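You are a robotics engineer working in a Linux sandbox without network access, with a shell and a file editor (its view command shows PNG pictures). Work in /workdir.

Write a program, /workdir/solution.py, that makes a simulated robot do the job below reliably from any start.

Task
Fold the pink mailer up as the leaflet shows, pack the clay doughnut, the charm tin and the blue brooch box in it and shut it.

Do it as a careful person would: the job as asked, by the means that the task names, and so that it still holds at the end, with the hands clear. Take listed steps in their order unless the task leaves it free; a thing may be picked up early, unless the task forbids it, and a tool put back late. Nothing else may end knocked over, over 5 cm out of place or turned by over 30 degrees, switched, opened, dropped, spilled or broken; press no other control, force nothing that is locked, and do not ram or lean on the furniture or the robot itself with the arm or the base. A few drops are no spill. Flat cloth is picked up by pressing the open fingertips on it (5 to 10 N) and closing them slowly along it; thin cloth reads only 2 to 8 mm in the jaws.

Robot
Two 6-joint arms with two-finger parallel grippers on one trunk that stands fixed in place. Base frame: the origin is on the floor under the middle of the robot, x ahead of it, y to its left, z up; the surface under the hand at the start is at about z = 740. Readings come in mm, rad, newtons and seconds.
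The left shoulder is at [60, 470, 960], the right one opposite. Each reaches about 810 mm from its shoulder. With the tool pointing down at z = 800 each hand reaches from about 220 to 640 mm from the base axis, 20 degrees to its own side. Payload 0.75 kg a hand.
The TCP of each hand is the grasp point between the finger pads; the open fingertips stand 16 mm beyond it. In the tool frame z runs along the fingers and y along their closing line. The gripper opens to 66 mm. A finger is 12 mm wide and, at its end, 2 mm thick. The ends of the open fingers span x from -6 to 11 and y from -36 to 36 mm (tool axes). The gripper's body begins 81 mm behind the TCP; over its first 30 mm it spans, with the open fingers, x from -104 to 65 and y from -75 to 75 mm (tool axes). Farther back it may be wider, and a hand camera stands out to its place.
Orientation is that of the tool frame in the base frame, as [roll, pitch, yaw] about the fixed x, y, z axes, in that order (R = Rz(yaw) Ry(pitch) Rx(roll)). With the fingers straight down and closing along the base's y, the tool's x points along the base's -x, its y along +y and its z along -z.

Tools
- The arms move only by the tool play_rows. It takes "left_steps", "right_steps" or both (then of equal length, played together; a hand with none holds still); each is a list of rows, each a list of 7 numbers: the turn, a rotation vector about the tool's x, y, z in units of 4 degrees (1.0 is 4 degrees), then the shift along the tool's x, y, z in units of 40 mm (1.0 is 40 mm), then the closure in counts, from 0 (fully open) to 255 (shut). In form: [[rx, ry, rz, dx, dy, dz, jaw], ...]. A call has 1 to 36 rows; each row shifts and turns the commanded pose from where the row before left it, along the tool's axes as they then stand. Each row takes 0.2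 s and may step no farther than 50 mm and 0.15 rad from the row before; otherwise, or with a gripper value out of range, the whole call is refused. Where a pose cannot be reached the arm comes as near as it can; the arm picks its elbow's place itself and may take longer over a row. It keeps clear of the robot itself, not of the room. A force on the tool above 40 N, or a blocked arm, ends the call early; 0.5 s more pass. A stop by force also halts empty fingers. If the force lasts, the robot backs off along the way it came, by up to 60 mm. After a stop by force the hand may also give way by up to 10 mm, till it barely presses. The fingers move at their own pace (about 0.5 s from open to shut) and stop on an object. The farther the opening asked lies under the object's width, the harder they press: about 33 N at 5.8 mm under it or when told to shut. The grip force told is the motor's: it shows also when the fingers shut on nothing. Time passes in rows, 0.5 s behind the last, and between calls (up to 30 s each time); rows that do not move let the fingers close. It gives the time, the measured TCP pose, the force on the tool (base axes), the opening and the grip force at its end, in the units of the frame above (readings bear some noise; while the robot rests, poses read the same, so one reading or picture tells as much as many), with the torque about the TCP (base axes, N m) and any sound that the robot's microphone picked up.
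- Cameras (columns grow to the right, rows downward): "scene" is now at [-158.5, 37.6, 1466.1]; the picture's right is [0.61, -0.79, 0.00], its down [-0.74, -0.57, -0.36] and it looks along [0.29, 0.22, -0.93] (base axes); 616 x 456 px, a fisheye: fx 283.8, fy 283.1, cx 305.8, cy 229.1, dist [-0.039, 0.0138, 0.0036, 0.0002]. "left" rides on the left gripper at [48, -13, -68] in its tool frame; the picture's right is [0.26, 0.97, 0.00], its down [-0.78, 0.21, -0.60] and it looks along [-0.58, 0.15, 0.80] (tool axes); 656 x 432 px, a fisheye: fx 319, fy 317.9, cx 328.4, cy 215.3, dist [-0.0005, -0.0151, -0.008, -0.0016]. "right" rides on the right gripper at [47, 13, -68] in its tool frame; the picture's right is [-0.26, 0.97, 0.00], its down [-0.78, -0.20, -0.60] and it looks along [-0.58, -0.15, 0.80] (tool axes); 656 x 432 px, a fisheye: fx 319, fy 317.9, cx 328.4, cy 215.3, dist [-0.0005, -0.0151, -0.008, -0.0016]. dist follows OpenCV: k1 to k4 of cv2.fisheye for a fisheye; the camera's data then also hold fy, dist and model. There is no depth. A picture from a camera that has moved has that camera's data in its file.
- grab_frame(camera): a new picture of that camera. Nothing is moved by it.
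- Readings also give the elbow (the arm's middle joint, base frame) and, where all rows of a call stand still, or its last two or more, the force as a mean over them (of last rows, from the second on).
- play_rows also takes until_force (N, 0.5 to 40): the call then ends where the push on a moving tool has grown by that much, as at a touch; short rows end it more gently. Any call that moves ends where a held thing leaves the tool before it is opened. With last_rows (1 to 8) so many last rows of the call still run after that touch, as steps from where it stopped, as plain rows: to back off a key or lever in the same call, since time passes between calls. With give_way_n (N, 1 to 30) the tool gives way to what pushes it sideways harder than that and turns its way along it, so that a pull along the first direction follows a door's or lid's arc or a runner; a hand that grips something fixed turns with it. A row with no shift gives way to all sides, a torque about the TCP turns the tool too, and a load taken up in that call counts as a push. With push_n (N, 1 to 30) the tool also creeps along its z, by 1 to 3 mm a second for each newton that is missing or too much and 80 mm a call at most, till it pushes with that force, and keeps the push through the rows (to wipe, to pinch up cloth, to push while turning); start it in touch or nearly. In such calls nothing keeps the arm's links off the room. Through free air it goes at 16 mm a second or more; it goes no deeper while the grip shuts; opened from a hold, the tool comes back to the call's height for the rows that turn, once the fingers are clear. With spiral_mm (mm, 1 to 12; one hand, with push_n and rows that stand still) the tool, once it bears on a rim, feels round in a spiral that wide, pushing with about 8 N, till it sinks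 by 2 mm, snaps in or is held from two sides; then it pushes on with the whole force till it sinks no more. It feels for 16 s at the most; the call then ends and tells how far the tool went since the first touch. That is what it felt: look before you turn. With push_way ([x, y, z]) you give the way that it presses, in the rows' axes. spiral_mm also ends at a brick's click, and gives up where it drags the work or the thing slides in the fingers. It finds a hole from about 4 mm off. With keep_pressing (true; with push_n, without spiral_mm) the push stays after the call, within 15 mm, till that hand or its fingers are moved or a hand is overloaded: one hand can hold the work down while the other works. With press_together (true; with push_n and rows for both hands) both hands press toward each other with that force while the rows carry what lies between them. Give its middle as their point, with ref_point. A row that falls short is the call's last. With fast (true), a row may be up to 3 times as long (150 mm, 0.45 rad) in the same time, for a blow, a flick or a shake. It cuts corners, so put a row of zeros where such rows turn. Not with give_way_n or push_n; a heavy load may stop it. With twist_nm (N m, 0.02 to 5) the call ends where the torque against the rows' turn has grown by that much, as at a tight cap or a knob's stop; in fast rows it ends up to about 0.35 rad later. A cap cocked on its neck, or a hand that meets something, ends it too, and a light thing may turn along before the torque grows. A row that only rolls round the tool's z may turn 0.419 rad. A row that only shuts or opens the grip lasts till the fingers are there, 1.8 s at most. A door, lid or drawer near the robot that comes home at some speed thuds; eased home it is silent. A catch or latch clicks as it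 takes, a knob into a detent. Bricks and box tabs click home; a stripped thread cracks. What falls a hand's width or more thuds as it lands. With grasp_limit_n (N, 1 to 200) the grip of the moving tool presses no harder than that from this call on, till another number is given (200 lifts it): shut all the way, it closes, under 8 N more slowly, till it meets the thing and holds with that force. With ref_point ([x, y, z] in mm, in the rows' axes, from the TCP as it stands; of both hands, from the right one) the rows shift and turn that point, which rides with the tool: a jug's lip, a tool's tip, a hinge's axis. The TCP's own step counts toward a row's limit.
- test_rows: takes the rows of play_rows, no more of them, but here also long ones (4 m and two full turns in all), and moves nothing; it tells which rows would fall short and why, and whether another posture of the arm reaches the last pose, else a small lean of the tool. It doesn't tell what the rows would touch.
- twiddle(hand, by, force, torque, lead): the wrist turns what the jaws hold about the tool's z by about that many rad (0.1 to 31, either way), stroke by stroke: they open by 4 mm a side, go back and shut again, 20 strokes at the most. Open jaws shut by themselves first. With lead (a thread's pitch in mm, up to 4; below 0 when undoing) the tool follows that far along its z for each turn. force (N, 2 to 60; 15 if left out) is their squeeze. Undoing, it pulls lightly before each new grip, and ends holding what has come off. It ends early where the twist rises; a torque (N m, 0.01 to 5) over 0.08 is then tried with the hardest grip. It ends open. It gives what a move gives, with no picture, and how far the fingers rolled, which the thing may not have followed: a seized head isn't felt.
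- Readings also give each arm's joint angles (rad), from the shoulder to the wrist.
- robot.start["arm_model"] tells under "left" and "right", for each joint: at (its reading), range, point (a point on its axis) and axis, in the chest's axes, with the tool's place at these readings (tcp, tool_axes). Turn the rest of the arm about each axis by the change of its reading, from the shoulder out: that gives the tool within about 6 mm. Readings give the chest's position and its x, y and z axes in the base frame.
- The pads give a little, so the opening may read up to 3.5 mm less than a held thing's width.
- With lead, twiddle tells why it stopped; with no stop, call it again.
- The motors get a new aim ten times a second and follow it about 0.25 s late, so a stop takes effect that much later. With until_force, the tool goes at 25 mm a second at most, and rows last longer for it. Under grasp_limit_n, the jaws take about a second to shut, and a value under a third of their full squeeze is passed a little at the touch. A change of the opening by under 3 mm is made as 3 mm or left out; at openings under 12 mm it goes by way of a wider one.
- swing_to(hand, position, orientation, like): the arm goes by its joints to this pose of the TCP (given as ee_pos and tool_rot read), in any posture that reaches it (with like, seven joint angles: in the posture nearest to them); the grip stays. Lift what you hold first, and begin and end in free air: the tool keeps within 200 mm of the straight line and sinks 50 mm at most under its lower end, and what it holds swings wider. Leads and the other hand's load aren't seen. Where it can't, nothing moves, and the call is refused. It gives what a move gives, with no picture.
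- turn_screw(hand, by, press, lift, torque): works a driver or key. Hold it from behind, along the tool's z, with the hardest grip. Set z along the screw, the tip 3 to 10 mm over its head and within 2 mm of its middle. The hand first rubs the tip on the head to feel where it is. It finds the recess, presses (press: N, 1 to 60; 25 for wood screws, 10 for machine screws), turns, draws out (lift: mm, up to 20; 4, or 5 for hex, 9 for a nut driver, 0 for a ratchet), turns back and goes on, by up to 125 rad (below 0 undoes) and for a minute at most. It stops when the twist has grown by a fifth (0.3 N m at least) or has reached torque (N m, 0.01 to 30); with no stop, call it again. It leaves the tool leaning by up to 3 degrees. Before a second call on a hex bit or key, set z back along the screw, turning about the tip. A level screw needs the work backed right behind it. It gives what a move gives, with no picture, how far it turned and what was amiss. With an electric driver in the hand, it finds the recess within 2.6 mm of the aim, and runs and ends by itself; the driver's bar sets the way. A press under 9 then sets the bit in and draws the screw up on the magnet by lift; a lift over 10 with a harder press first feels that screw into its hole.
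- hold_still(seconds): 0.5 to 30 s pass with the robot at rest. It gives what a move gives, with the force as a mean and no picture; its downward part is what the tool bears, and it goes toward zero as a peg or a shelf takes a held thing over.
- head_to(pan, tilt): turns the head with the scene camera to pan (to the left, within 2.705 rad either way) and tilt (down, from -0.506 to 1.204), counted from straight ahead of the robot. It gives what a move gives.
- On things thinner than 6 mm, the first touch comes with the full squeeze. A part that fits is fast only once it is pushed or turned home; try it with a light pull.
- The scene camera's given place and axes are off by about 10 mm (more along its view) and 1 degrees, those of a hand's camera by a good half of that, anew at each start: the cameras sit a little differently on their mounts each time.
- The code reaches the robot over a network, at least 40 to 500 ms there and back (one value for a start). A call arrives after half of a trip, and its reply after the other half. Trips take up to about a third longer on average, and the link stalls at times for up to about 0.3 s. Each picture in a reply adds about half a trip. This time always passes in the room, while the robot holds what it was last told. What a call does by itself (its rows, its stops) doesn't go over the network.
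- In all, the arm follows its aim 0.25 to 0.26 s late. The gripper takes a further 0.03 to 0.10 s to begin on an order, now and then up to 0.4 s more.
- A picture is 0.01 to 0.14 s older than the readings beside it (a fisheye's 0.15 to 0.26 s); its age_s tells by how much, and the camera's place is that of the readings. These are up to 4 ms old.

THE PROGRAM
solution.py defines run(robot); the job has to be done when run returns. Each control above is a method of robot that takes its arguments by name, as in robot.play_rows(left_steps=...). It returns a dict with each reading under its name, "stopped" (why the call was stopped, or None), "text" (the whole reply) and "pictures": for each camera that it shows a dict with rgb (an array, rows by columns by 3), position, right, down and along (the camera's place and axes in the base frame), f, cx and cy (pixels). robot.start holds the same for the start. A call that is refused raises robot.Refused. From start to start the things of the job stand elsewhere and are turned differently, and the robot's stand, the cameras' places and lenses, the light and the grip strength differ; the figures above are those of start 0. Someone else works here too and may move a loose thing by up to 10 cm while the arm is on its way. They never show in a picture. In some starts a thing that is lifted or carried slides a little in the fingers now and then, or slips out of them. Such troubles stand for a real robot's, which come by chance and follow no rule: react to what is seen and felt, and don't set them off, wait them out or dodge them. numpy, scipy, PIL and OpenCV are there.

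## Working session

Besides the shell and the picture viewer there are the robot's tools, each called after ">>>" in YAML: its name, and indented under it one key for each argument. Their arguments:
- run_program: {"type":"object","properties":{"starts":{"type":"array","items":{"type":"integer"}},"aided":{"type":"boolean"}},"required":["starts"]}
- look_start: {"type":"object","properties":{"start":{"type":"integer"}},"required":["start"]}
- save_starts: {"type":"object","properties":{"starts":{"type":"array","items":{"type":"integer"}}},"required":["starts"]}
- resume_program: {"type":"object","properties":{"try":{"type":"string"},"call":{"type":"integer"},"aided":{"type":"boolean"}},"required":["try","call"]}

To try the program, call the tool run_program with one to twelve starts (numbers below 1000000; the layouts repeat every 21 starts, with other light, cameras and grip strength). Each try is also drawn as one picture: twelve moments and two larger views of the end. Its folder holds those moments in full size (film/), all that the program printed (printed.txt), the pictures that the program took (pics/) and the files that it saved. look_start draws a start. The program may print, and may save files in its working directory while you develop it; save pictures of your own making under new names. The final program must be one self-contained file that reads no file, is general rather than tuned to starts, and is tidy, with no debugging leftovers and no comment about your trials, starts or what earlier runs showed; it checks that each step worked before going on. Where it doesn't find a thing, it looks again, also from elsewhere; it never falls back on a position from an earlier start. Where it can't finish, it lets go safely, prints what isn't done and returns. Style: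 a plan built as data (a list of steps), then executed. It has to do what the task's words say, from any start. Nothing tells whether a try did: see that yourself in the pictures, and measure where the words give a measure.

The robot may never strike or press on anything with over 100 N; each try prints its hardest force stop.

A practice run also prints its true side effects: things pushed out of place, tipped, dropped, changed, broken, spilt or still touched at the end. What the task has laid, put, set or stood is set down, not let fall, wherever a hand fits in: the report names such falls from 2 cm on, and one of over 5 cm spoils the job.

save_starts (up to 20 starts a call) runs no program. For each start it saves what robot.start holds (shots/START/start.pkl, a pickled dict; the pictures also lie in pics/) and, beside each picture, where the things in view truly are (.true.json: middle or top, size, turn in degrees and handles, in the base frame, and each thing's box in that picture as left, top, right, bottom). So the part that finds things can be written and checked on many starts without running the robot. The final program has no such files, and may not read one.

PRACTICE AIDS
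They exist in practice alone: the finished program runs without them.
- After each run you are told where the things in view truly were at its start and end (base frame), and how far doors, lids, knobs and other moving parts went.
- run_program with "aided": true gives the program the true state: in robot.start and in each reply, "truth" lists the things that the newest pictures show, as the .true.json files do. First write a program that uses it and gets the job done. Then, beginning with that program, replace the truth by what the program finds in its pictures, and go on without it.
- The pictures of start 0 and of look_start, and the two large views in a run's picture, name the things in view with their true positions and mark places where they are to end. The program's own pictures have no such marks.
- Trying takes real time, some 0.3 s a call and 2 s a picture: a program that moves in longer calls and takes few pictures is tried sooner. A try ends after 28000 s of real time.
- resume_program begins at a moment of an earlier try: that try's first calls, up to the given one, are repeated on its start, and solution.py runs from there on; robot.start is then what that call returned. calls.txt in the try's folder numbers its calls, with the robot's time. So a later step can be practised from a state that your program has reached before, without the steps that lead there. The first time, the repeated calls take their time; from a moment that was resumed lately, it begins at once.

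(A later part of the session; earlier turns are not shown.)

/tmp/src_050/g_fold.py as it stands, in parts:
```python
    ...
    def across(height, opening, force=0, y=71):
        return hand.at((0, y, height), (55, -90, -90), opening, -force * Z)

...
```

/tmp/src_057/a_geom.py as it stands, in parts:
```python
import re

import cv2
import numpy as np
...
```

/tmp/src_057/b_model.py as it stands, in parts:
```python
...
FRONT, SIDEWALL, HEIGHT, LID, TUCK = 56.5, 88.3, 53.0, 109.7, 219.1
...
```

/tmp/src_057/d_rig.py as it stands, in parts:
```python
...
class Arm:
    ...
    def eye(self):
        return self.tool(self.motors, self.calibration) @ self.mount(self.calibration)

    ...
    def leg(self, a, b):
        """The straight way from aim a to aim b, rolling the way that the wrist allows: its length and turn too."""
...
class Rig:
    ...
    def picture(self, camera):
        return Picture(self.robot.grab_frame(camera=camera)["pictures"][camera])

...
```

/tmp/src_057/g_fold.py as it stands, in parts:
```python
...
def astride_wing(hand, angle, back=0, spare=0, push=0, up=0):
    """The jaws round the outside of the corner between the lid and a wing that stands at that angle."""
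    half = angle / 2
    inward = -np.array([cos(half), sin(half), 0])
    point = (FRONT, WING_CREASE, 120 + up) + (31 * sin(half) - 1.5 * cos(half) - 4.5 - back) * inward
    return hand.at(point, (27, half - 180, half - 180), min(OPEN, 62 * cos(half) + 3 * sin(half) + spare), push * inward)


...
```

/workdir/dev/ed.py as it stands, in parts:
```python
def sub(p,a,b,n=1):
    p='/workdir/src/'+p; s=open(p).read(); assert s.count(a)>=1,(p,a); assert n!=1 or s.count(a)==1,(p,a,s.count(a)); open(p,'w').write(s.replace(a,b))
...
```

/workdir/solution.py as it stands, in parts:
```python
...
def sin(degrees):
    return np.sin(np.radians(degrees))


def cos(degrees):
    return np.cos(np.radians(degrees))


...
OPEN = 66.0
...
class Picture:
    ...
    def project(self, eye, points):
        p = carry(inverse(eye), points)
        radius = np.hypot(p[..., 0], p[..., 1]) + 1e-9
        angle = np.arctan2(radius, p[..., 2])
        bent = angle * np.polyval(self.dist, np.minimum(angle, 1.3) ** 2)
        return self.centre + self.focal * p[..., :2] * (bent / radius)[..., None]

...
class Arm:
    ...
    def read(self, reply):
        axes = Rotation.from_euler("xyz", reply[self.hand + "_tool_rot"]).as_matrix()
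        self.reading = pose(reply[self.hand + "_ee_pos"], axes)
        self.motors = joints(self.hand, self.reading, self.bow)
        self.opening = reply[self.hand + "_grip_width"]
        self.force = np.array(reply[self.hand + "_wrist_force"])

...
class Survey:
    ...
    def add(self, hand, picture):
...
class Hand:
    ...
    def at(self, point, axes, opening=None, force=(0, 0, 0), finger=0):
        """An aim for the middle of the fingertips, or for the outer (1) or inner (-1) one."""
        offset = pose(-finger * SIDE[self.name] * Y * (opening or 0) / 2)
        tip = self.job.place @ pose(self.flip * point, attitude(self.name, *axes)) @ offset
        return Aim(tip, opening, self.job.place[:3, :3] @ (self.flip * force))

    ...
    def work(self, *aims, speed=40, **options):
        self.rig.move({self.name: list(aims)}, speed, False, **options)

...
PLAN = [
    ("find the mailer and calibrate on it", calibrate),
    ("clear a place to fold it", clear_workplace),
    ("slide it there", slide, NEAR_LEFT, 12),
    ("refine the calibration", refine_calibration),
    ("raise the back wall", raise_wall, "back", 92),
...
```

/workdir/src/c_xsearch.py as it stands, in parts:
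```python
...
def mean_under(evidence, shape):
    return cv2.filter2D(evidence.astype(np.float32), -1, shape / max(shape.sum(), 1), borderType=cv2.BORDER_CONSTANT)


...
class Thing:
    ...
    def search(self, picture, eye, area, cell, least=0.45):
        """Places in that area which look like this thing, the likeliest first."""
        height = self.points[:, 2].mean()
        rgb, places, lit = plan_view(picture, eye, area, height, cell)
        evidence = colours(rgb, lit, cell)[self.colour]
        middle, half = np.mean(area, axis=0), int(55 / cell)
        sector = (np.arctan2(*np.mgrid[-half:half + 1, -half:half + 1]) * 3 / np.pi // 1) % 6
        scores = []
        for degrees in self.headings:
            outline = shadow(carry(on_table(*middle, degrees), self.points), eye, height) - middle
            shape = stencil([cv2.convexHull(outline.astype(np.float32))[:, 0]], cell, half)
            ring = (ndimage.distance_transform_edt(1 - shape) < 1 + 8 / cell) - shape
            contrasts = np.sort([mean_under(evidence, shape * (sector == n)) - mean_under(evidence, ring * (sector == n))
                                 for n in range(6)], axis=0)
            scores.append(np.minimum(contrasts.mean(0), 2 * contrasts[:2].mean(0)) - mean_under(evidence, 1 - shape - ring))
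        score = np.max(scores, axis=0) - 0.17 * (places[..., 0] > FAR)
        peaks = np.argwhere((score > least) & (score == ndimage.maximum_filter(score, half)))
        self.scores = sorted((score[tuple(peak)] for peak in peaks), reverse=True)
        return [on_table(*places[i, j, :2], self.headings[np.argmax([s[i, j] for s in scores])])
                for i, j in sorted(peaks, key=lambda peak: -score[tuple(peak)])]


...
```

```bash
cd /workdir && cat src/c_watch.py src/d_rig.py
```

```text
# ---------------------------------------------------------------- fitting the folded mailer to pictures

def moved_by(name):
    return [name] + moved_by(PANELS[name][0]) if name in CREASES else []


def panel_map():
    """For each mm of the flat blank the index of its panel, or -1."""
    places = np.stack(np.meshgrid(np.arange(-299.5, 300), np.arange(-299.5, 300), indexing="ij"), -1)
    return np.max([np.where(within(panel[3], places), n, -1) for n, panel in enumerate(PANELS.values())], axis=0)


PANEL_MAP = panel_map()
MOVES = np.array([[crease in moved_by(name) for crease in CREASES] for name in PANELS])
RIM_PANEL = np.concatenate([np.full(len(RIMS[name][0]), n) for n, name in enumerate(PANELS)])
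RIM_POINT, RIM_NORMAL, RIM_CUT = (np.concatenate(part) for part in zip(*RIMS.values()))
CREASE_POINT = np.array([(*PANELS[name][1], CARD / 2, 1) for name in CREASES])
CREASE_AXIS = np.array([PANELS[name][2] for name in CREASES])


class Mailer:
    """The mailer's place on the table and its crease angles in degrees."""

    def __init__(self, place, folds):
        self.place, self.folds = place, {name: folds.get(name, 0.0) for name in CREASES}
        self.frames = place @ np.array(list(panel_frames(folds).values()))

    def changed(self, change):
        """Shifted by two mm, turned and folded on by the degrees that follow."""
        return Mailer(on_table(*(self.place[:2, 3] + change[:2]), heading(self.place) + change[2]),
                      {name: self.folds[name] + more for name, more in zip(CREASES, change[3:])})

    def flattened(self, point):
        """A point of the room as it lies to each panel."""
        return np.einsum("pi,pij->pj", point - self.frames[:, :3, 3], self.frames[:, :3, :3])

    def depth(self, origin, rays):
        """How far each ray goes before it meets card."""
        starts, ways = self.flattened(origin)[:, None], rays @ self.frames[:, :3, :3]
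        nearest = np.full(len(rays), np.inf)
        for face in (0, CARD):
            length = (face - starts[..., 2]) / (ways[..., 2] + 1e-9)
            cell = np.clip(starts[..., :2] + length[..., None] * ways[..., :2] + 300, 0, 599).astype(int)
            hit = (length > 0) & (PANEL_MAP[cell[..., 0], cell[..., 1]] == np.arange(len(PANELS))[:, None])
            nearest = np.minimum(nearest, np.where(hit, length, np.inf).min(0))
        return nearest

    def leverage(self, points, panels, ways):
        """How far points of these panels move along these ways for each unit of change."""
        pivots = np.einsum("cij,cj->ci", self.frames[1:, :3], CREASE_POINT)
        axes = np.einsum("cij,cj->ci", self.frames[1:, :3, :3], CREASE_AXIS)
        folding = (np.cross(points, ways) @ axes.T - ways @ np.cross(axes, pivots).T) * MOVES[panels]
        turning = np.cross(points - self.place[:3, 3], ways)[:, 2]
        return np.c_[ways[:, :2], np.radians(turning), np.radians(folding)]


class View:
    """A picture, the pose of its camera with its spread in mm and mrad, and how pink each pixel is."""

    def __init__(self, picture, eye, spread, hidden_by=()):
        self.picture, self.eye, self.spread = picture, eye, np.repeat(spread, 3)
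        light, pink = picture.rgb.max(-1), pinkness(picture.rgb)
        clear = (light > 0.27 * np.percentile(light, 90)).astype(np.uint8)
        for points in hidden_by:
            hull = cv2.convexHull(picture.project(eye, points).round().astype(np.int32))
            cv2.fillConvexPoly(clear, hull, 0)
            cv2.polylines(clear, [hull], True, 0, 7)
        neutral = np.median(np.r_[pink[(clear > 0) & (pink < 0.1)], 0])
        glare = picture.rgb[..., :2].min(-1) > max(0.85 * light.max(), 200)
        self.layers = np.dstack([np.clip((pink - neutral - 0.03) / 0.11, 0, 1), clear, rose(picture.rgb), glare])
        self.layers = self.layers.astype(np.float32)

    def edges(self, mailer, eye, spread):
        """For the rim points that should show: leverage and reach in pixels, whether an edge is found, its offset."""
        picture, origin = self.picture, eye[:3, 3]
        facing = np.sign(mailer.flattened(origin)[RIM_PANEL, 2] - CARD / 2)[:, None]
        axes = mailer.frames[RIM_PANEL, :3, :3]
        outward, up = np.einsum("nij,nj->ni", axes, RIM_NORMAL), axes[:, :, 2] * facing * CARD / 2
        middles = np.einsum("nij,nj->ni", axes, RIM_POINT - Z * CARD / 2) + mailer.frames[RIM_PANEL, :3, 3]
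        tangents = unit(np.cross(up, outward))
        sideways = unit(np.cross(middles - origin, tangents)) * CARD / 2
        points = middles + np.where(RIM_CUT[:, None], up, sideways)
        pixels, across = picture.across(eye, points, tangents, sideways)
        n = np.flatnonzero(((pixels > 0) & (pixels < picture.rgb.shape[1::-1])).all(1) & ~behind_deck(origin, points))
        n = n[mailer.depth(origin, unit(points[n] - origin)) > np.linalg.norm(points[n] - origin, axis=1) - 5]
        points, pixels, across, up = points[n], pixels[n], across[n], up[n]
        ways = ((picture.project(eye, points[:, None] + np.eye(3) / 10) - pixels[:, None]) * across[:, None]).sum(2) * 10
        leverage = np.c_[mailer.leverage(points, RIM_PANEL[n], ways), -ways @ eye[:3, :3],
                         np.cross(ways, points - origin) @ eye[:3, :3] / 1000]
        reach = np.clip(np.linalg.norm(leverage * spread, axis=1), 1.2, 45)
        step = np.maximum(reach / 5, 0.8)
        inside, near, beyond = (np.isfinite(mailer.depth(origin, picture.rays(eye, pixels + across * d[:, None])))
                                for d in (-2.5 * step, step + 1, 2.5 * step + 1))
        fluted = RIM_CUT[n] & (-2 * (up * ways).sum(1) > 2.5 * step + 0.5)
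        steps = np.arange(-15, 16)
        lines = pixels[:, None] + (across * step[:, None])[:, None] * steps[:, None]
        pink, clear, tint, glare = np.moveaxis(sample(self.layers, lines), -1, 0)
        shows = inside & (fluted | ~(near | beyond)) & (clear[:, 12:18].min(1) > 0.5)
        fall = np.maximum(pink[:, :-4] - pink[:, 4:], 0) * (np.minimum(clear[:, :-4], clear[:, 4:]) > 0.5)
        best = (fall ** 2 * np.exp(-0.25 * (steps[2:-2] * (step / reach)[:, None]) ** 2)).argmax(1)
        weight = np.maximum(tint[:, 1:-3] - tint[:, 3:-1], 0) ** 2 * (np.abs(steps[2:-2] + 13 - best[:, None]) <= 2)
        offset = step * (weight * steps[2:-2]).sum(1) / (weight.sum(1) + 1e-9)
        found = (fall[np.arange(len(n)), best] > 0.4) & (np.abs(offset) < 2.5 * reach) & (weight.sum(1) > 4)
        shows &= found | (glare[:, 9:13].mean(1) < 0.5)
        self.last = pixels[shows], found[shows]
        return leverage[shows], reach[shows], found[shows], offset[shows]


class Fit:
    """The mailer that best matches some views, from a guess and the spread of its place and creases."""

    def __init__(self, views, guess, spread):
        size = len(spread)
        spread = np.concatenate([spread] + [view.spread for view in views])
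        change = np.zeros(len(spread))
        for narrowing in (1, 1, 0.7, 0.5, 0.35, 0.25, 0.17, 0.12, 0.08, 0.05):
            mailer, parts, expected = guess.changed(change), [], 0
            for k, view in enumerate(views):
                own = np.r_[:size, size + 6 * k:size + 6 * k + 6]
                eye = view.eye @ nudge(change[own[size:]])
                leverage, reach, found, offset = view.edges(mailer, eye, narrowing * spread[own])
                rows = np.zeros((len(found), len(spread)))
                rows[:, own] = leverage
                noise = np.hypot(0.5, 0.35 * np.linalg.norm(leverage[:, size:size + 3], axis=1))
                parts.append((rows[found], offset[found], np.maximum(noise, reach / 4)[found]))
                expected += len(found)
            rows, offset, noise = (np.concatenate(part) for part in zip(*parts))
            wanted, weight = offset + rows @ change, np.ones(len(offset))
            for _ in range(6):
                weighted = rows.T * (weight / (3 * noise) ** 2)
                covariance = np.linalg.inv(weighted @ rows + np.diag(spread ** -2.0))
                change = covariance @ weighted @ wanted
                weight = 1 / (1 + ((rows @ change - wanted) / (1.5 * noise)) ** 2)
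        self.mailer, self.doubt = guess.changed(change), np.sqrt(np.diag(covariance))[:size]
        self.eye_nudges = change[size:].reshape(-1, 6)
        self.score = weight.sum() - 0.62 * expected + sum(min(angle + 8, 0) for angle in self.mailer.folds.values())
        self.sound = self.score > 8 and self.doubt[:2].max() < 3
        self.passable = self.sound or weight.sum() > max(0.53 * expected, 200)
        self.support = weight.sum(), expected


# ---------------------------------------------------------------- moving the soft arms

STIFFNESS = np.array([48.0, 265, 227, 78, 37, 10.4])            # N m per rad
SAG = np.array([0, 3.6, 1.5, 5, 6, 0]) / 1000                   # rad that a joint sinks per N m of weight
FRICTION = np.array([2.8, 5, 5, 3, 4, 3]) / 1000                # rad by which an unloaded joint trails
FRICTION_GROWTH = np.array([0, 0.28, 0.15, 0, 0, 0])            # per N m of weight
MOST_ROWS = 36
CALIBRATION_SPREAD = np.array([10, 10, 10, 40, 40, 50, 5, 5, 2, 9, 8, 11, 10, 10, 10.0])


class Aim:
    """Where the fingertips are to be: their pose, the opening, and the force that they exert."""

    def __init__(self, tip, opening=None, force=(0, 0, 0)):
        self.tip, self.opening, self.force = tip, opening, np.asarray(force, float)


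class Arm:
    """One arm: its calibration, and the commands that make up for its friction and softness."""

    def __init__(self, hand, start):
        self.hand, self.bow = hand, 1
        self.calibration = np.zeros(15)     # joint offsets, shift of the base, nudge of the camera
        self.trail = np.zeros(6)            # the way that each joint last moved, from -1 to 1
        self.habits = np.c_[np.zeros(6), FRICTION]      # each joint's offset and friction, learnt on the way
        self.doubt = np.array([np.diag([0.008, 0.15 * f]) ** 2 for f in FRICTION])
        self.read(start)
        self.told_mount = inverse(self.reading) @ Picture(start["pictures"][hand]).told
        self.aim = Aim(self.tip, OPEN)
        self.command = self.reading

    def read(self, reply):
        axes = Rotation.from_euler("xyz", reply[self.hand + "_tool_rot"]).as_matrix()
        self.reading = pose(reply[self.hand + "_ee_pos"], axes)
        self.motors = joints(self.hand, self.reading, self.bow)
        self.opening = reply[self.hand + "_grip_width"]
        self.force = np.array(reply[self.hand + "_wrist_force"])

    def tool(self, motors, calibration):
        return pose(calibration[6:9]) @ forward(self.hand, motors + calibration[:6] / 1000)

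    def mount(self, calibration):
        return pose(calibration[9:12]) @ self.told_mount @ nudge(np.r_[0, 0, 0, calibration[12:]])

    @property
    def tip(self):
        return self.tool(self.motors, self.calibration) @ pose(TIP)

    @property
    def eye(self):
        return self.tool(self.motors, self.calibration) @ self.mount(self.calibration)

    @property
    def miss(self):
        return self.tip[:3, 3] - self.aim.tip[:3, 3]

    def motors_for(self, tip):
        tcp = pose(-self.calibration[6:9]) @ tip @ pose(-TIP)
        return joints(self.hand, tcp, self.bow) - self.calibration[:6] / 1000

    def leg(self, a, b):
        """The straight way from aim a to aim b, rolling the way that the wrist allows: its length and turn too."""
        za, zb = a.tip[:3, 2], b.tip[:3, 2]
        swing = unit(np.cross(za, zb)) * np.arccos(np.clip(za @ zb, -1, 1))
        roll = turn_of((turn(swing) @ a.tip[:3, :3]).T @ b.tip[:3, :3])[2]
        wrist = (self.motors_for(b.tip) - self.motors_for(a.tip))[5]
        roll += 2 * np.pi * np.round((wrist - roll) / (2 * np.pi))
        shift = b.tip[:3, 3] - a.tip[:3, 3]

        def part(t):
            tip = pose(a.tip[:3, 3] + t * shift, turn(t * swing) @ a.tip[:3, :3] @ turn(Z * t * roll))
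            return Aim(tip, b.opening, a.force + t * (b.force - a.force))

        return part, np.linalg.norm(shift), np.hypot(np.linalg.norm(swing), roll)

    def curve(self, a, b):
        """Like leg, but with every joint turning evenly."""
        first, last = self.motors_for(a.tip), self.motors_for(b.tip)

        def part(t):
            return Aim(self.tool(first + t * (last - first), self.calibration) @ pose(TIP), b.opening)

        tips = [part(t).tip for t in np.linspace(0, 1, 9)]
        steps = [inverse(one) @ other for one, other in zip(tips, tips[1:])]
        return (part, 8 * max(np.linalg.norm(step[:3, 3]) for step in steps),
                max(8 * max(np.linalg.norm(turn_of(step)) for step in steps), np.abs(last - first).max() / 2))

    def row(self, aim, motors_before):
        """The row that takes the fingertips to the aim, and the motors' angles there."""
        motors = self.motors_for(aim.tip)
        self.trail = np.clip(self.trail + (motors - motors_before) / 0.0015, -1, 1)
        tcp, points, axes = chain(self.hand, motors)
        torque = np.cross(axes, carry(tcp, TIP) - points) @ aim.force / 1000
        load, terms = self.lag_terms(motors)
        wanted = forward(self.hand, motors - SAG * load + (terms * self.habits).sum(1) + torque / STIFFNESS)
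        step = inverse(self.command) @ wanted
        rotation, shift = turn_of(step), step[:3, 3]
        rotation = rotation * min(1, 0.148 / (np.linalg.norm(rotation) + 1e-9))
        shift = shift * min(1, 49 / (np.linalg.norm(shift) + 1e-9))
        self.command, self.aim = self.command @ pose(shift, turn(rotation)), aim
        jaw = int(round(255 * np.clip(1 - aim.opening / OPEN, 0, 1)))
        return [*map(float, np.degrees(rotation) / 4), *map(float, shift / 40), jaw], motors

    def lag_terms(self, motors):
        """The arm's weight on each joint, and the factors of its offset and its friction."""
        tcp, points, axes = chain(self.hand, motors)
        links = ((7.8, points[1:3].mean(0), 2), (7.4, points[2:4].mean(0), 3), (7.4, points[3] + 85 * tcp[:3, 2], 6))
        load = -sum(weight * np.cross(axes, middle - points)[:, 2] * (np.arange(6) < borne_by)
                    for weight, middle, borne_by in links) / 1000
        return load, np.c_[np.ones(6), self.trail * (1 + FRICTION_GROWTH * np.abs(load))]

    def learn(self):
        """One step of a Kalman filter for each joint, after a move that ended in free air."""
        motors = self.motors_for(self.aim.tip)
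        _, terms = self.lag_terms(motors)
        self.doubt[:, 0, 0] += 0.0009 ** 2
        spread = np.einsum("jab,jb->ja", self.doubt, terms)
        noise = np.where(np.abs(self.trail) > 0.99, 0.0028, 0.02)
        gain = spread / ((spread * terms).sum(1) + noise ** 2)[:, None]
        self.habits += gain * np.clip(motors - self.motors, -0.02, 0.02)[:, None]
        self.doubt -= gain[:, :, None] * spread[:, None]


class Rig:
    """Both arms and the cameras."""

    def __init__(self, robot):
        self.robot = robot
        self.arms = {hand: Arm(hand, robot.start) for hand in SIDE}
        self.heard = ""

    def take(self, reply):
        for arm in self.arms.values():
            arm.read(reply)
        self.heard += str(reply.get("heard") or "")
        if reply["stopped"]:
            for arm in self.arms.values():
                arm.command = arm.reading
            if "left the tool" not in reply["stopped"]:
                for arm in self.arms.values():
                    arm.aim = Aim(arm.tip, arm.aim.opening)
                raise Trouble("a move was stopped: " + reply["stopped"])
        return reply

    def send(self, hand, tcp):
        """Command a pose outright. Rows only add to the commanded pose, which a stop leaves unknown."""
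        arm = self.arms[hand]
        like = np.insert(joints(hand, tcp, arm.bow) * np.where([1, 0, 0, 1, 0, 1], -SIDE[hand], 1), 2, 0)
        for _ in range(3):
            reply = self.robot.swing_to(hand=hand, position=tcp[:3, 3].tolist(), like=like.tolist(),
                                        orientation=Rotation.from_matrix(tcp[:3, :3]).as_euler("xyz").tolist())
            if not self.take(reply)["stopped"]:
                arm.command = tcp
                return

    def swing(self, hand, tip, bow):
        arm = self.arms[hand]
        arm.bow = bow
        self.send(hand, forward(hand, arm.motors_for(tip)))
        arm.aim, arm.trail = Aim(arm.tip, arm.aim.opening), np.zeros(6)

    def move(self, ways, speed=150.0, free=True, curved=False, **options):
        """Take each hand through its aims, in step with the other, at speed mm per second."""
        ways = {hand: [self.arms[hand].aim] + (way if isinstance(way, list) else [way]) for hand, way in ways.items()}
        aims = {hand: [] for hand in ways}
        last = max(map(len, ways.values())) - 1
        for index in range(1, last + 1):
            legs = {}
            for hand, way in ways.items():
                a, b = way[min(index, len(way)) - 1], way[min(index, len(way) - 1)]
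                b.opening = a.opening if b.opening is None else b.opening
                legs[hand] = (Arm.curve if curved else Arm.leg)(self.arms[hand], a, b)
            count = max(int(np.ceil(max(1, length / (0.2 * speed), angle / 0.125))) for _, length, angle in legs.values())
            stages = list(np.arange(1, count + 1) / count)
            if index == last and max(length for _, length, _ in legs.values()) > 5 * count:
                stages.insert(-1, 1 - 0.25 / count)
            for hand, (part, _, _) in legs.items():
                aims[hand] += [part(t) for t in stages]
        self.play(aims, **options)
        if free:
            for hand in aims:
                self.arms[hand].learn()

    def play(self, aims, **options):
        """Play one row for each aim. Card that shifts in the jaws stops a call, which is then taken up again."""
        while any(aims.values()):
            passed = {hand: [(arm.command, arm.aim)] for hand, arm in self.arms.items()}
            steps = {hand + "_steps": [] for hand in aims}
            for hand, way in aims.items():
                arm = self.arms[hand]
                motors = arm.motors if len(way) == 1 else arm.motors_for(arm.aim.tip)
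                for aim in way[:MOST_ROWS]:
                    row, motors = arm.row(aim, motors)
                    steps[hand + "_steps"].append(row)
                    passed[hand].append((arm.command, aim))
            reply = self.take(self.robot.play_rows(**steps, **options))
            if "out of reach" in reply["text"]:
                for hand in aims:
                    self.swing(hand, pose(5 * Z) @ self.arms[hand].tip, self.arms[hand].bow)
                raise Trouble("a pose was out of reach")
            stop = re.search(r"row (\d+)", reply["stopped"] or "")
            done = int(stop[1]) if stop else MOST_ROWS
            for hand, states in passed.items() if reply["stopped"] else ():
                command, self.arms[hand].aim = states[:done + 1][-1]
                self.send(hand, command)
            aims = {hand: way[done:] for hand, way in aims.items()}

    def settle(self, *hands, tolerance=1.2, tries=4):
        """Correct hands in free air until they are where they were sent."""
        for _ in range(tries):
            off = [hand for hand in hands if np.linalg.norm(self.arms[hand].miss) > tolerance]
            if not off:
                return
            self.move({hand: self.arms[hand].aim for hand in off})

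    def picture(self, camera):
        return Picture(self.robot.grab_frame(camera=camera)["pictures"][camera])

    def turn_head(self, pan, tilt):
        self.take(self.robot.head_to(pan=float(pan), tilt=tilt))

    def rest(self, seconds=0.5):
        self.take(self.robot.hold_still(seconds=seconds))


# ---------------------------------------------------------------- calibration on the flat blank

class Survey:
    """Finds the arms' joint offsets and the cameras' mounts from sightings of the flat blank."""

    def __init__(self, arms, place):
        self.arms = arms
        self.places = [place]
        self.sightings, self.finger_pictures, self.fingers = [], {}, {}
        self.solve()

    def add(self, hand, picture):
        arm = self.arms[hand]
        sighting = sight_blank(picture, inverse(self.places[-1]) @ arm.eye, (50, 35, 22, 14, 8, 5, 3))
        if sighting is None:
            return False
        eye, covariance = sighting
        weight = np.linalg.cholesky(np.linalg.inv(covariance + np.diag([0.09] * 3 + [2.5] * 3))).T
        self.sightings.append((hand, arm.motors, len(self.places) - 1, inverse(eye), weight))
        if arm.opening > OPEN - 3:
            self.finger_pictures[hand] = picture, arm.opening
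        return True

    def forget_last_place(self):
        self.sightings = [sighting for sighting in self.sightings if sighting[2] < len(self.places) - 1]
        self.solve()

    def add_fingers(self):
        for reach in (12, 4):
            for hand, (picture, opening) in self.finger_pictures.items():
                arm = self.arms[hand]
                self.fingers[hand] = picture, *find_finger_edges(picture, arm.mount(arm.calibration), opening, reach)
            self.solve()

    def solve(self):
        def unpack(v):
            return dict(zip(SIDE, v[:30].reshape(2, 15))), [on_table(*place) for place in v[30:].reshape(-1, 3)]

        def misses(v):
            calibrations, places = unpack(v)
            parts = [c / CALIBRATION_SPREAD for c in calibrations.values()] + [(v - guess)[30:] / 100]
            for hand, motors, index, seen, weight in self.sightings:
                arm, c = self.arms[hand], calibrations[hand]
                parts.append(weight @ nudge_of(seen @ inverse(places[index]) @ arm.tool(motors, c) @ arm.mount(c)))
            for hand, (picture, points, pixels, across) in self.fingers.items():
                mount = self.arms[hand].mount(calibrations[hand])
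                parts.append(((picture.project(mount, points) - pixels) * across).sum(1) / 2)
            return np.concatenate(parts)

        guess = np.concatenate([arm.calibration for arm in self.arms.values()]
                               + [[*place[:2, 3], heading(place)] for place in self.places])
        fit = least_squares(misses, guess, loss="soft_l1", f_scale=3, x_scale="jac", max_nfev=15)
        calibrations, self.places = unpack(fit.x)
        for hand, arm in self.arms.items():
            motors = arm.motors_for(arm.aim.tip)
            arm.calibration = calibrations[hand]
            arm.aim.tip = arm.tool(motors, arm.calibration) @ pose(TIP)
        return np.sqrt(np.mean(fit.fun ** 2))
```

```bash
cd /workdir && cat src/e_job.py
```

```text
# ---------------------------------------------------------------- hands and eyes at work

CAMERAS = "left", "right", "scene"
LOCKED, FLAT, LOOSE, UNSEEN = 1.0, 1.5, 5.0, 12.0       # degrees by which a crease may differ from what is thought


def attitude(hand, lean=0.0, toward=0.0, roll=0.0, pitch=0.0):
    """Tool axes, given for the left hand and mirrored for the right one.

    With no lean and roll the fingers point down and close along y, the camera on the robot's side.
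    They are rolled about the vertical, leant so that they point toward that bearing, then pitched about y.
    """
    s = SIDE[hand]
    tilt = turn(np.radians(lean) * np.array([sin(s * toward), -cos(s * toward), 0]))
    return turn(Y * np.radians(pitch)) @ tilt @ turn(Z * np.radians(s * roll)) @ np.diag([-1.0, 1, -1])


class Hand:
    """One hand. Places and forces are in the mailer's frame, given for the left hand and mirrored for the right."""

    def __init__(self, job, name):
        self.job, self.rig, self.name, self.arm = job, job.rig, name, job.rig.arms[name]
        self.flip = np.array([1, SIDE[name], 1])
        self.holding = None     # the part of the mailer by which it holds that still
        self.taken_at = None    # where it took the thing that it carries

    @property
    def other(self):
        return self.job.hands[OTHER[self.name]]

    @property
    def wall_locked(self):
        return self.job.spreads[self.crease("inner")] == LOCKED

    def crease(self, name):
        return name if name in CREASES else f"{self.name} {name}"

    def at(self, point, axes, opening=None, force=(0, 0, 0), finger=0):
        """An aim for the middle of the fingertips, or for the outer (1) or inner (-1) one."""
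        offset = pose(-finger * SIDE[self.name] * Y * (opening or 0) / 2)
        tip = self.job.place @ pose(self.flip * point, attitude(self.name, *axes)) @ offset
        return Aim(tip, opening, self.job.place[:3, :3] @ (self.flip * force))

    def over_table(self, point, axes, opening=OPEN):
        return Aim(pose(self.flip * point + TABLE * Z, attitude(self.name, *axes)), opening)

    def here(self, opening=None, force=(0, 0, 0), up=0.0, back=0.0):
        return Aim(pose(up * Z) @ self.arm.aim.tip @ pose(-back * Z), opening, force)

    def outer_finger(self):
        return self.flip * carry(inverse(self.job.place) @ self.arm.tip, SIDE[self.name] * Y * self.arm.opening / 2)

    def fly(self, *aims):
        self.rig.move({self.name: list(aims)}, 200, curved=True)

    def go(self, *aims, speed=150):
        self.rig.move({self.name: list(aims)}, speed)

    def work(self, *aims, speed=40, **options):
        self.rig.move({self.name: list(aims)}, speed, False, **options)

    def settle(self, tolerance=2.0):
        self.rig.settle(self.name, tolerance=tolerance)

    def look(self):
        self.job.look(self.name)

    def expect(self, names, *outcomes):
        self.job.expect([self.crease(name) for name in names], outcomes)

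    def fold(self, name):
        return self.job.fold(self.crease(name))

    def bend_wrist(self, bow):
        if self.arm.bow != bow:
            aim = self.at((-5, 200, 140), (45, -80, -90))
            self.fly(aim)
            self.rig.swing(self.name, aim.tip, bow)

    def withdraw(self):
        """Put back what is carried, let go of what is touched, and back out along the fingers."""
        origin, self.taken_at = self.taken_at, None
        if origin is not None and self.shut_gently() > 25:
            self.go(self.here(back=50, up=30), speed=80)
            self.fly(Aim(pose(80 * Z) @ origin))
            self.go(Aim(origin), speed=60)
        opening = min(self.arm.opening + 16, OPEN) if self.arm.opening > 1.2 else 0
        self.work(self.here(), *[self.here(opening)] * 3, grasp_limit_n=200)
        self.holding = None
        if self.arm.tip[2, 3] < TABLE + 220 and abs(self.outer_finger()[1]) < 260:
            self.work(self.here(back=70, up=8), speed=80)

    def shut_gently(self):
        for _ in range(5):
            before = self.arm.opening
            self.work(*[self.here(0)] * 4, grasp_limit_n=6)
            if before - self.arm.opening < 1:
                break
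        return self.arm.opening

    def park(self):
        aim = self.over_table((260, 400, 260), (0, 0, -40))
        if self.arm.bow < 0 or np.linalg.norm((aim.tip - self.arm.tip)[:3, 3]) > 30:
            self.rig.swing(self.name, aim.tip, 1)

    def stand_by(self):
        self.bend_wrist(1)
        self.fly(self.at((-30, 215, 140), (20, -90, -70), OPEN))


class Job:
    """What is known of the mailer and the things, kept up to date by looking."""

    def __init__(self, robot):
        self.rig = Rig(robot)
        self.hands = {name: Hand(self, name) for name in SIDE}
        self.place, self.survey = None, None
        self.folds, self.spreads = dict.fromkeys(CREASES, 0.0), dict.fromkeys(CREASES, FLAT)
        self.outcomes = {}      # for creases not seen since they were worked: what may have come of it
        self.worked = {}        # the same for all that were worked in the present step
        self.scene_nudge, self.scene_spread = np.zeros(6), (14, 22)
        self.things, self.packed = {}, set()

    @property
    def mailer(self):
        return Mailer(self.place, self.folds)

    def view(self, camera):
        picture = self.rig.picture(camera)
        if camera == "scene":
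            return View(picture, picture.told @ nudge(self.scene_nudge), self.scene_spread)
        arm = self.rig.arms[camera]
        fingers = [carry(arm.tip, edge_points(block) - TIP) for block in hand_parts(arm.opening)[4:]]
        return View(picture, arm.eye, (0.8, 5), fingers)

    def expect(self, names, outcomes):
        """Note what some creases' angles should be now, and what else they may be."""
        outcomes = [dict(zip(names, np.atleast_1d(outcome))) for outcome in outcomes]
        self.folds.update(outcomes[0])
        self.spreads.update(dict.fromkeys(names, UNSEEN))
        self.outcomes[names[0]], self.worked[names[0]] = outcomes[1:], outcomes

    def lock(self, folds):
        for name, angle in folds.items():
            self.folds[name], self.spreads[name] = angle, LOCKED
            self.outcomes.pop(name, None)
            self.worked.pop(name, None)

    def fit(self, views, place, widening=1):
        spread = np.r_[widening * np.array([5, 5, 2.5]), list(self.spreads.values())]
        best = Fit(views, Mailer(place, self.folds), spread)
        for outcomes in self.outcomes.values():
            start = best.mailer if best.sound else Mailer(place, self.folds)
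            for outcome in outcomes:
                other = Fit(views, Mailer(start.place, {**start.folds, **outcome}), spread)
                if other.score > best.score + 8:
                    best = other
        return best

    def look(self, *cameras, anywhere=False):
        """Find the mailer anew, with more cameras and a search of the table if need be."""
        views = {camera: self.view(camera) for camera in cameras}
        fit = self.fit(views.values(), self.place)
        if not fit.sound:
            views.update({camera: self.view(camera) for camera in CAMERAS if camera not in views})
            scene, turns = views["scene"], heading(self.place) + np.arange(-48, 49, 4)
            places = self.place, search_mailer(scene.picture, scene.eye, self.folds, turns)
            fits = [self.fit(views.values(), place, 2) for place in places if place is not None]
            fit = max(fits, key=lambda one: one.score)
        require(fit.passable, "the mailer does not look as it should")
        moved = np.linalg.norm((fit.mailer.place - self.place)[:2, 3])
        self.place, self.folds = fit.mailer.place, fit.mailer.folds
        for name, doubt in zip(CREASES, fit.doubt[3:]):
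            if self.spreads[name] == UNSEEN and doubt < UNSEEN / 2:
                self.spreads[name] = LOOSE
                self.outcomes.pop(name, None)
        require(anywhere or moved < 35, "the mailer has been moved")

    def fold(self, name):
        """A crease's angle as it has been seen."""
        if name in self.outcomes:
            self.look(*CAMERAS)
        return self.folds[name]

    def park(self):
        for hand in self.hands.values():
            hand.park()

    def recover(self):
        """Bring both hands clear, the one that holds the mailer last."""
        for hand in sorted(self.hands.values(), key=lambda hand: hand.holding is not None):
            if self.place is not None:
                hand.withdraw()
            hand.go(hand.here(up=max(TABLE + 150 - hand.arm.tip[2, 3], 0)))
        self.park()

    def review(self):
        """Look at the mailer afresh from all sides; what was being folded may have sprung back."""
        for name, outcomes in self.worked.items():
            self.outcomes[name] = outcomes
            self.spreads.update(dict.fromkeys(outcomes[0], UNSEEN))
        view = self.view("scene")
        place = search_mailer(view.picture, view.eye, self.folds, heading(self.place) + np.arange(-48, 49, 4))
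        y = (self.place if place is None else place)[1, 3]
        self.rig.move({name: hand.over_table((330, np.clip(y * SIDE[name] + 210, 60, 420), 190), (15, -90, -70))
                       for name, hand in self.hands.items()}, 200, curved=True)
        self.look(*CAMERAS, anywhere=True)


def require(condition, complaint):
    if not condition:
        raise Trouble(complaint)
```

```bash
cd /workdir && python3 - <<'E'
import sys; sys.path.insert(0,'dev')
from ed import *
sub('a_geom.py','import re\n\nimport cv2','''"""Fold the pink mailer, pack the clay doughnut, the charm tin and the blue brooch box in it, and shut it.

The steps are listed in PLAN, at the end. Each looks before it acts and checks what it has done.
"""
import re

import cv2''')
E
python3 build.py final && python3 - <<'E'
import ast,re,collections
s=open('/workdir/solution.py').read(); t=ast.parse(s)
words=collections.Counter(re.findall(r'[A-Za-z_]\w*',s))
names=set()
for n in ast.walk(t):
    if isinstance(n,(ast.FunctionDef,ast.ClassDef)): names.add(n.name)
    if isinstance(n,ast.Name) and isinstance(n.ctx,ast.Store): names.add(n.id)
    if isinstance(n,ast.Attribute) and isinstance(n.ctx,ast.Store): names.add(n.attr)
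    if isinstance(n,ast.arg): names.add(n.arg)
print('once:',[n for n in names if words[n]<2])
# unused locals / args
for f in ast.walk(t):
    if isinstance(f,ast.FunctionDef):
        loads={n.id for n in ast.walk(f) if isinstance(n,ast.Name) and isinstance(n.ctx,ast.Load)}
        st={n.id for n in ast.walk(f) if isinstance(n,ast.Name) and isinstance(n.ctx,ast.Store)}|{a.arg for a in f.args.args}
        u=st-loads-{'_','self'}
        if u: print(f.name,u)
print('lines',s.count('\n'),'max',max(map(len,s.splitlines())),'>120:',sum(len(l)>120 for l in s.splitlines()))
print([w for w in ('truth','open(','pickle','print(','start ','trial','TODO') if w in s])
E
python3 -c "import solution" && rm -rf /tmp/src_058 && cp -r src /tmp/src_058 && cp solution.py /tmp/final_058.py; grep -n "print(" solution.py
```

```text
once: ['run', 'HEIGHT']
lines 2154 max 125 >120: 6
['print(', 'start ']
2151:            print(f"Stopped, because {complaint}. Not done: " + "; ".join(words for words, *_ in PLAN[index:]) + ".")
2154:    print("The mailer is folded, packed and shut.")
```

```bash
cd /workdir && ls runs | tail -3 && awk 'length>120{print FILENAME":"FNR": "$0}' src/*.py; grep -n "HEIGHT" src/*.py | head
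```

```text
057_start73
057_start74
057_start75
src/c_watch.py:87:         ways = ((picture.project(eye, points[:, None] + np.eye(3) / 10) - pixels[:, None]) * across[:, None]).sum(2) * 10
src/c_xsearch.py:99:             contrasts = np.sort([mean_under(evidence, shape * (sector == n)) - mean_under(evidence, ring * (sector == n))
src/c_xsearch.py:101:             scores.append(np.minimum(contrasts.mean(0), 2 * contrasts[:2].mean(0)) - mean_under(evidence, 1 - shape - ring))
src/d_rig.py:173:             count = max(int(np.ceil(max(1, length / (0.2 * speed), angle / 0.125))) for _, length, angle in legs.values())
src/g_fold.py:443:     return hand.at(point, (27, half - 180, half - 180), min(OPEN, 62 * cos(half) + 3 * sin(half) + spare), push * inward)
src/g_fold.py:459:     hand.work(astride_wing(hand, start, 0, 10), astride_wing(hand, start, 0, 3), astride_wing(hand, start, push=1), speed=30)
src/b_model.py:5:FRONT, SIDEWALL, HEIGHT, LID, TUCK = 56.5, 88.3, 53.0, 109.7, 219.1
src/f_prepare.py:144:GRIP_HEIGHT = 7.0
src/f_prepare.py:213:    grips = [(name, pose(carry(place, GRIP_HEIGHT * Z), leaning(heading(place) + degrees, lean)), lean, width)
src/f_prepare.py:232:        aimed = pose(carry(place, GRIP_HEIGHT * Z), turn(Z * np.radians(turning)) @ tip[:3, :3])
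src/f_prepare.py:267:    spots = [hand.flip * (x, y, TABLE + GRIP_HEIGHT) for x, y in SIDINGS]
src/f_prepare.py:344:    set_down(hand, thing, over_mailer(job, spot, CARD + GRIP_HEIGHT).tip)
```

```bash
cd /workdir && python3 - <<'E'
import sys; sys.path.insert(0,'dev')
from ed import *
sub('b_model.py','FRONT, SIDEWALL, HEIGHT, LID, TUCK = 56.5, 88.3, 53.0, 109.7, 219.1','FRONT, SIDEWALL, LID, TUCK = 56.5, 88.3, 109.7, 219.1')
sub('c_watch.py','''        ways = ((picture.project(eye, points[:, None] + np.eye(3) / 10) - pixels[:, None]) * across[:, None]).sum(2) * 10
''','''        slopes = 10 * (picture.project(eye, points[:, None] + np.eye(3) / 10) - pixels[:, None])
        ways = (slopes * across[:, None]).sum(2)
''')
sub('c_xsearch.py','''        sector = (np.arctan2(*np.mgrid[-half:half + 1, -half:half + 1]) * 3 / np.pi // 1) % 6
        scores = []
''','''        bearing = (np.arctan2(*np.mgrid[-half:half + 1, -half:half + 1]) * 3 / np.pi // 1) % 6
        sectors, scores = [bearing == n for n in range(6)], []
''')
sub('c_xsearch.py','''            contrasts = np.sort([mean_under(evidence, shape * (sector == n)) - mean_under(evidence, ring * (sector == n))
                                 for n in range(6)], axis=0)
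            scores.append(np.minimum(contrasts.mean(0), 2 * contrasts[:2].mean(0)) - mean_under(evidence, 1 - shape - ring))
''','''            contrasts = np.sort([mean_under(evidence, shape * sector) - mean_under(evidence, ring * sector)
                                 for sector in sectors], axis=0)
            clutter = mean_under(evidence, 1 - shape - ring)
            scores.append(np.minimum(contrasts.mean(0), 2 * contrasts[:2].mean(0)) - clutter)
''')
sub('d_rig.py','''            count = max(int(np.ceil(max(1, length / (0.2 * speed), angle / 0.125))) for _, length, angle in legs.values())
            stages = list(np.arange(1, count + 1) / count)
            if index == last and max(length for _, length, _ in legs.values()) > 5 * count:
''','''            length, angle = np.max([leg[1:] for leg in legs.values()], axis=0)
            count = int(np.ceil(max(1, length / (0.2 * speed), angle / 0.125)))
            stages = list(np.arange(1, count + 1) / count)
            if index == last and length > 5 * count:
''')
sub('g_fold.py','''    return hand.at(point, (27, half - 180, half - 180), min(OPEN, 62 * cos(half) + 3 * sin(half) + spare), push * inward)
''','''    opening = min(OPEN, 62 * cos(half) + 3 * sin(half) + spare)
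    return hand.at(point, (27, half - 180, half - 180), opening, push * inward)
''')
sub('g_fold.py','''    hand.work(astride_wing(hand, start, 0, 10), astride_wing(hand, start, 0, 3), astride_wing(hand, start, push=1), speed=30)
''','''    hand.work(*[astride_wing(hand, start, 0, spare, push) for spare, push in ((10, 0), (3, 0), (0, 1))], speed=30)
''')
E
python3 build.py && (python3 dev/dry.py 374 -6 -2 6 22 2>&1 | tail -22 | cut -c1-200); python3 dev/t2.py ch | cut -c1-150; python3 build.py final && python3 -c "import solution" && rm -rf /tmp/src_058 && cp -r src /tmp/src_058 && cp solution.py /tmp/final_058.py; awk 'length>120' solution.py; tail -5 solution.py
```

```text
17 draw_down:3 hands=8
17 draw_down:6 hands=8
17 draw_down:8 hands=9
17 draw_down:8 hands=8
17 draw_down:17 hands=4
low y -312.0 306.0 x 218.0 557.0 far 569.0
('charm t', 'locat', True) 20 med 0.79 | low 0.65@0:52 0.74@20:211 0.75@20:194 0.75@20:160 | false 0.33@0:87(700,508) 0.31@0:34(700,508)
('charm t', 'look_', False) 437 med 0.85 | low 0.00@32:38 0.00@54:537 0.00@71:515 0.00@73:490 | false 0.89@59:67(500,-448) 0.85@74:38(550,-150)
('charm t', 'pack', False) 10 med 0.73 | low 0.00@30:560 0.00@32:604 0.00@35:515 0.22@31:557 | false 0.35@36:481(218,121) 0.34@35:515(350,81)
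('charm t', 'searc', True) 224 med 0.80 | low 0.53@43:586 0.57@43:52 0.61@43:52 0.61@43:71 | false 0.41@24:34(696,20) 0.41@24:53(696,20)
('charm t', 'shot', True) 21 med 0.79 | low 0.00@5:0 0.33@3:0 0.39@15:0 0.42@19:0 | false 0.71@5:0(540,-176) 0.44@11:0(696,256)
        if complaint:
            print(f"Stopped, because {complaint}. Not done: " + "; ".join(words for words, *_ in PLAN[index:]) + ".")
            carry_out(job, Job.recover)
            return
    print("The mailer is folded, packed and shut.")
```

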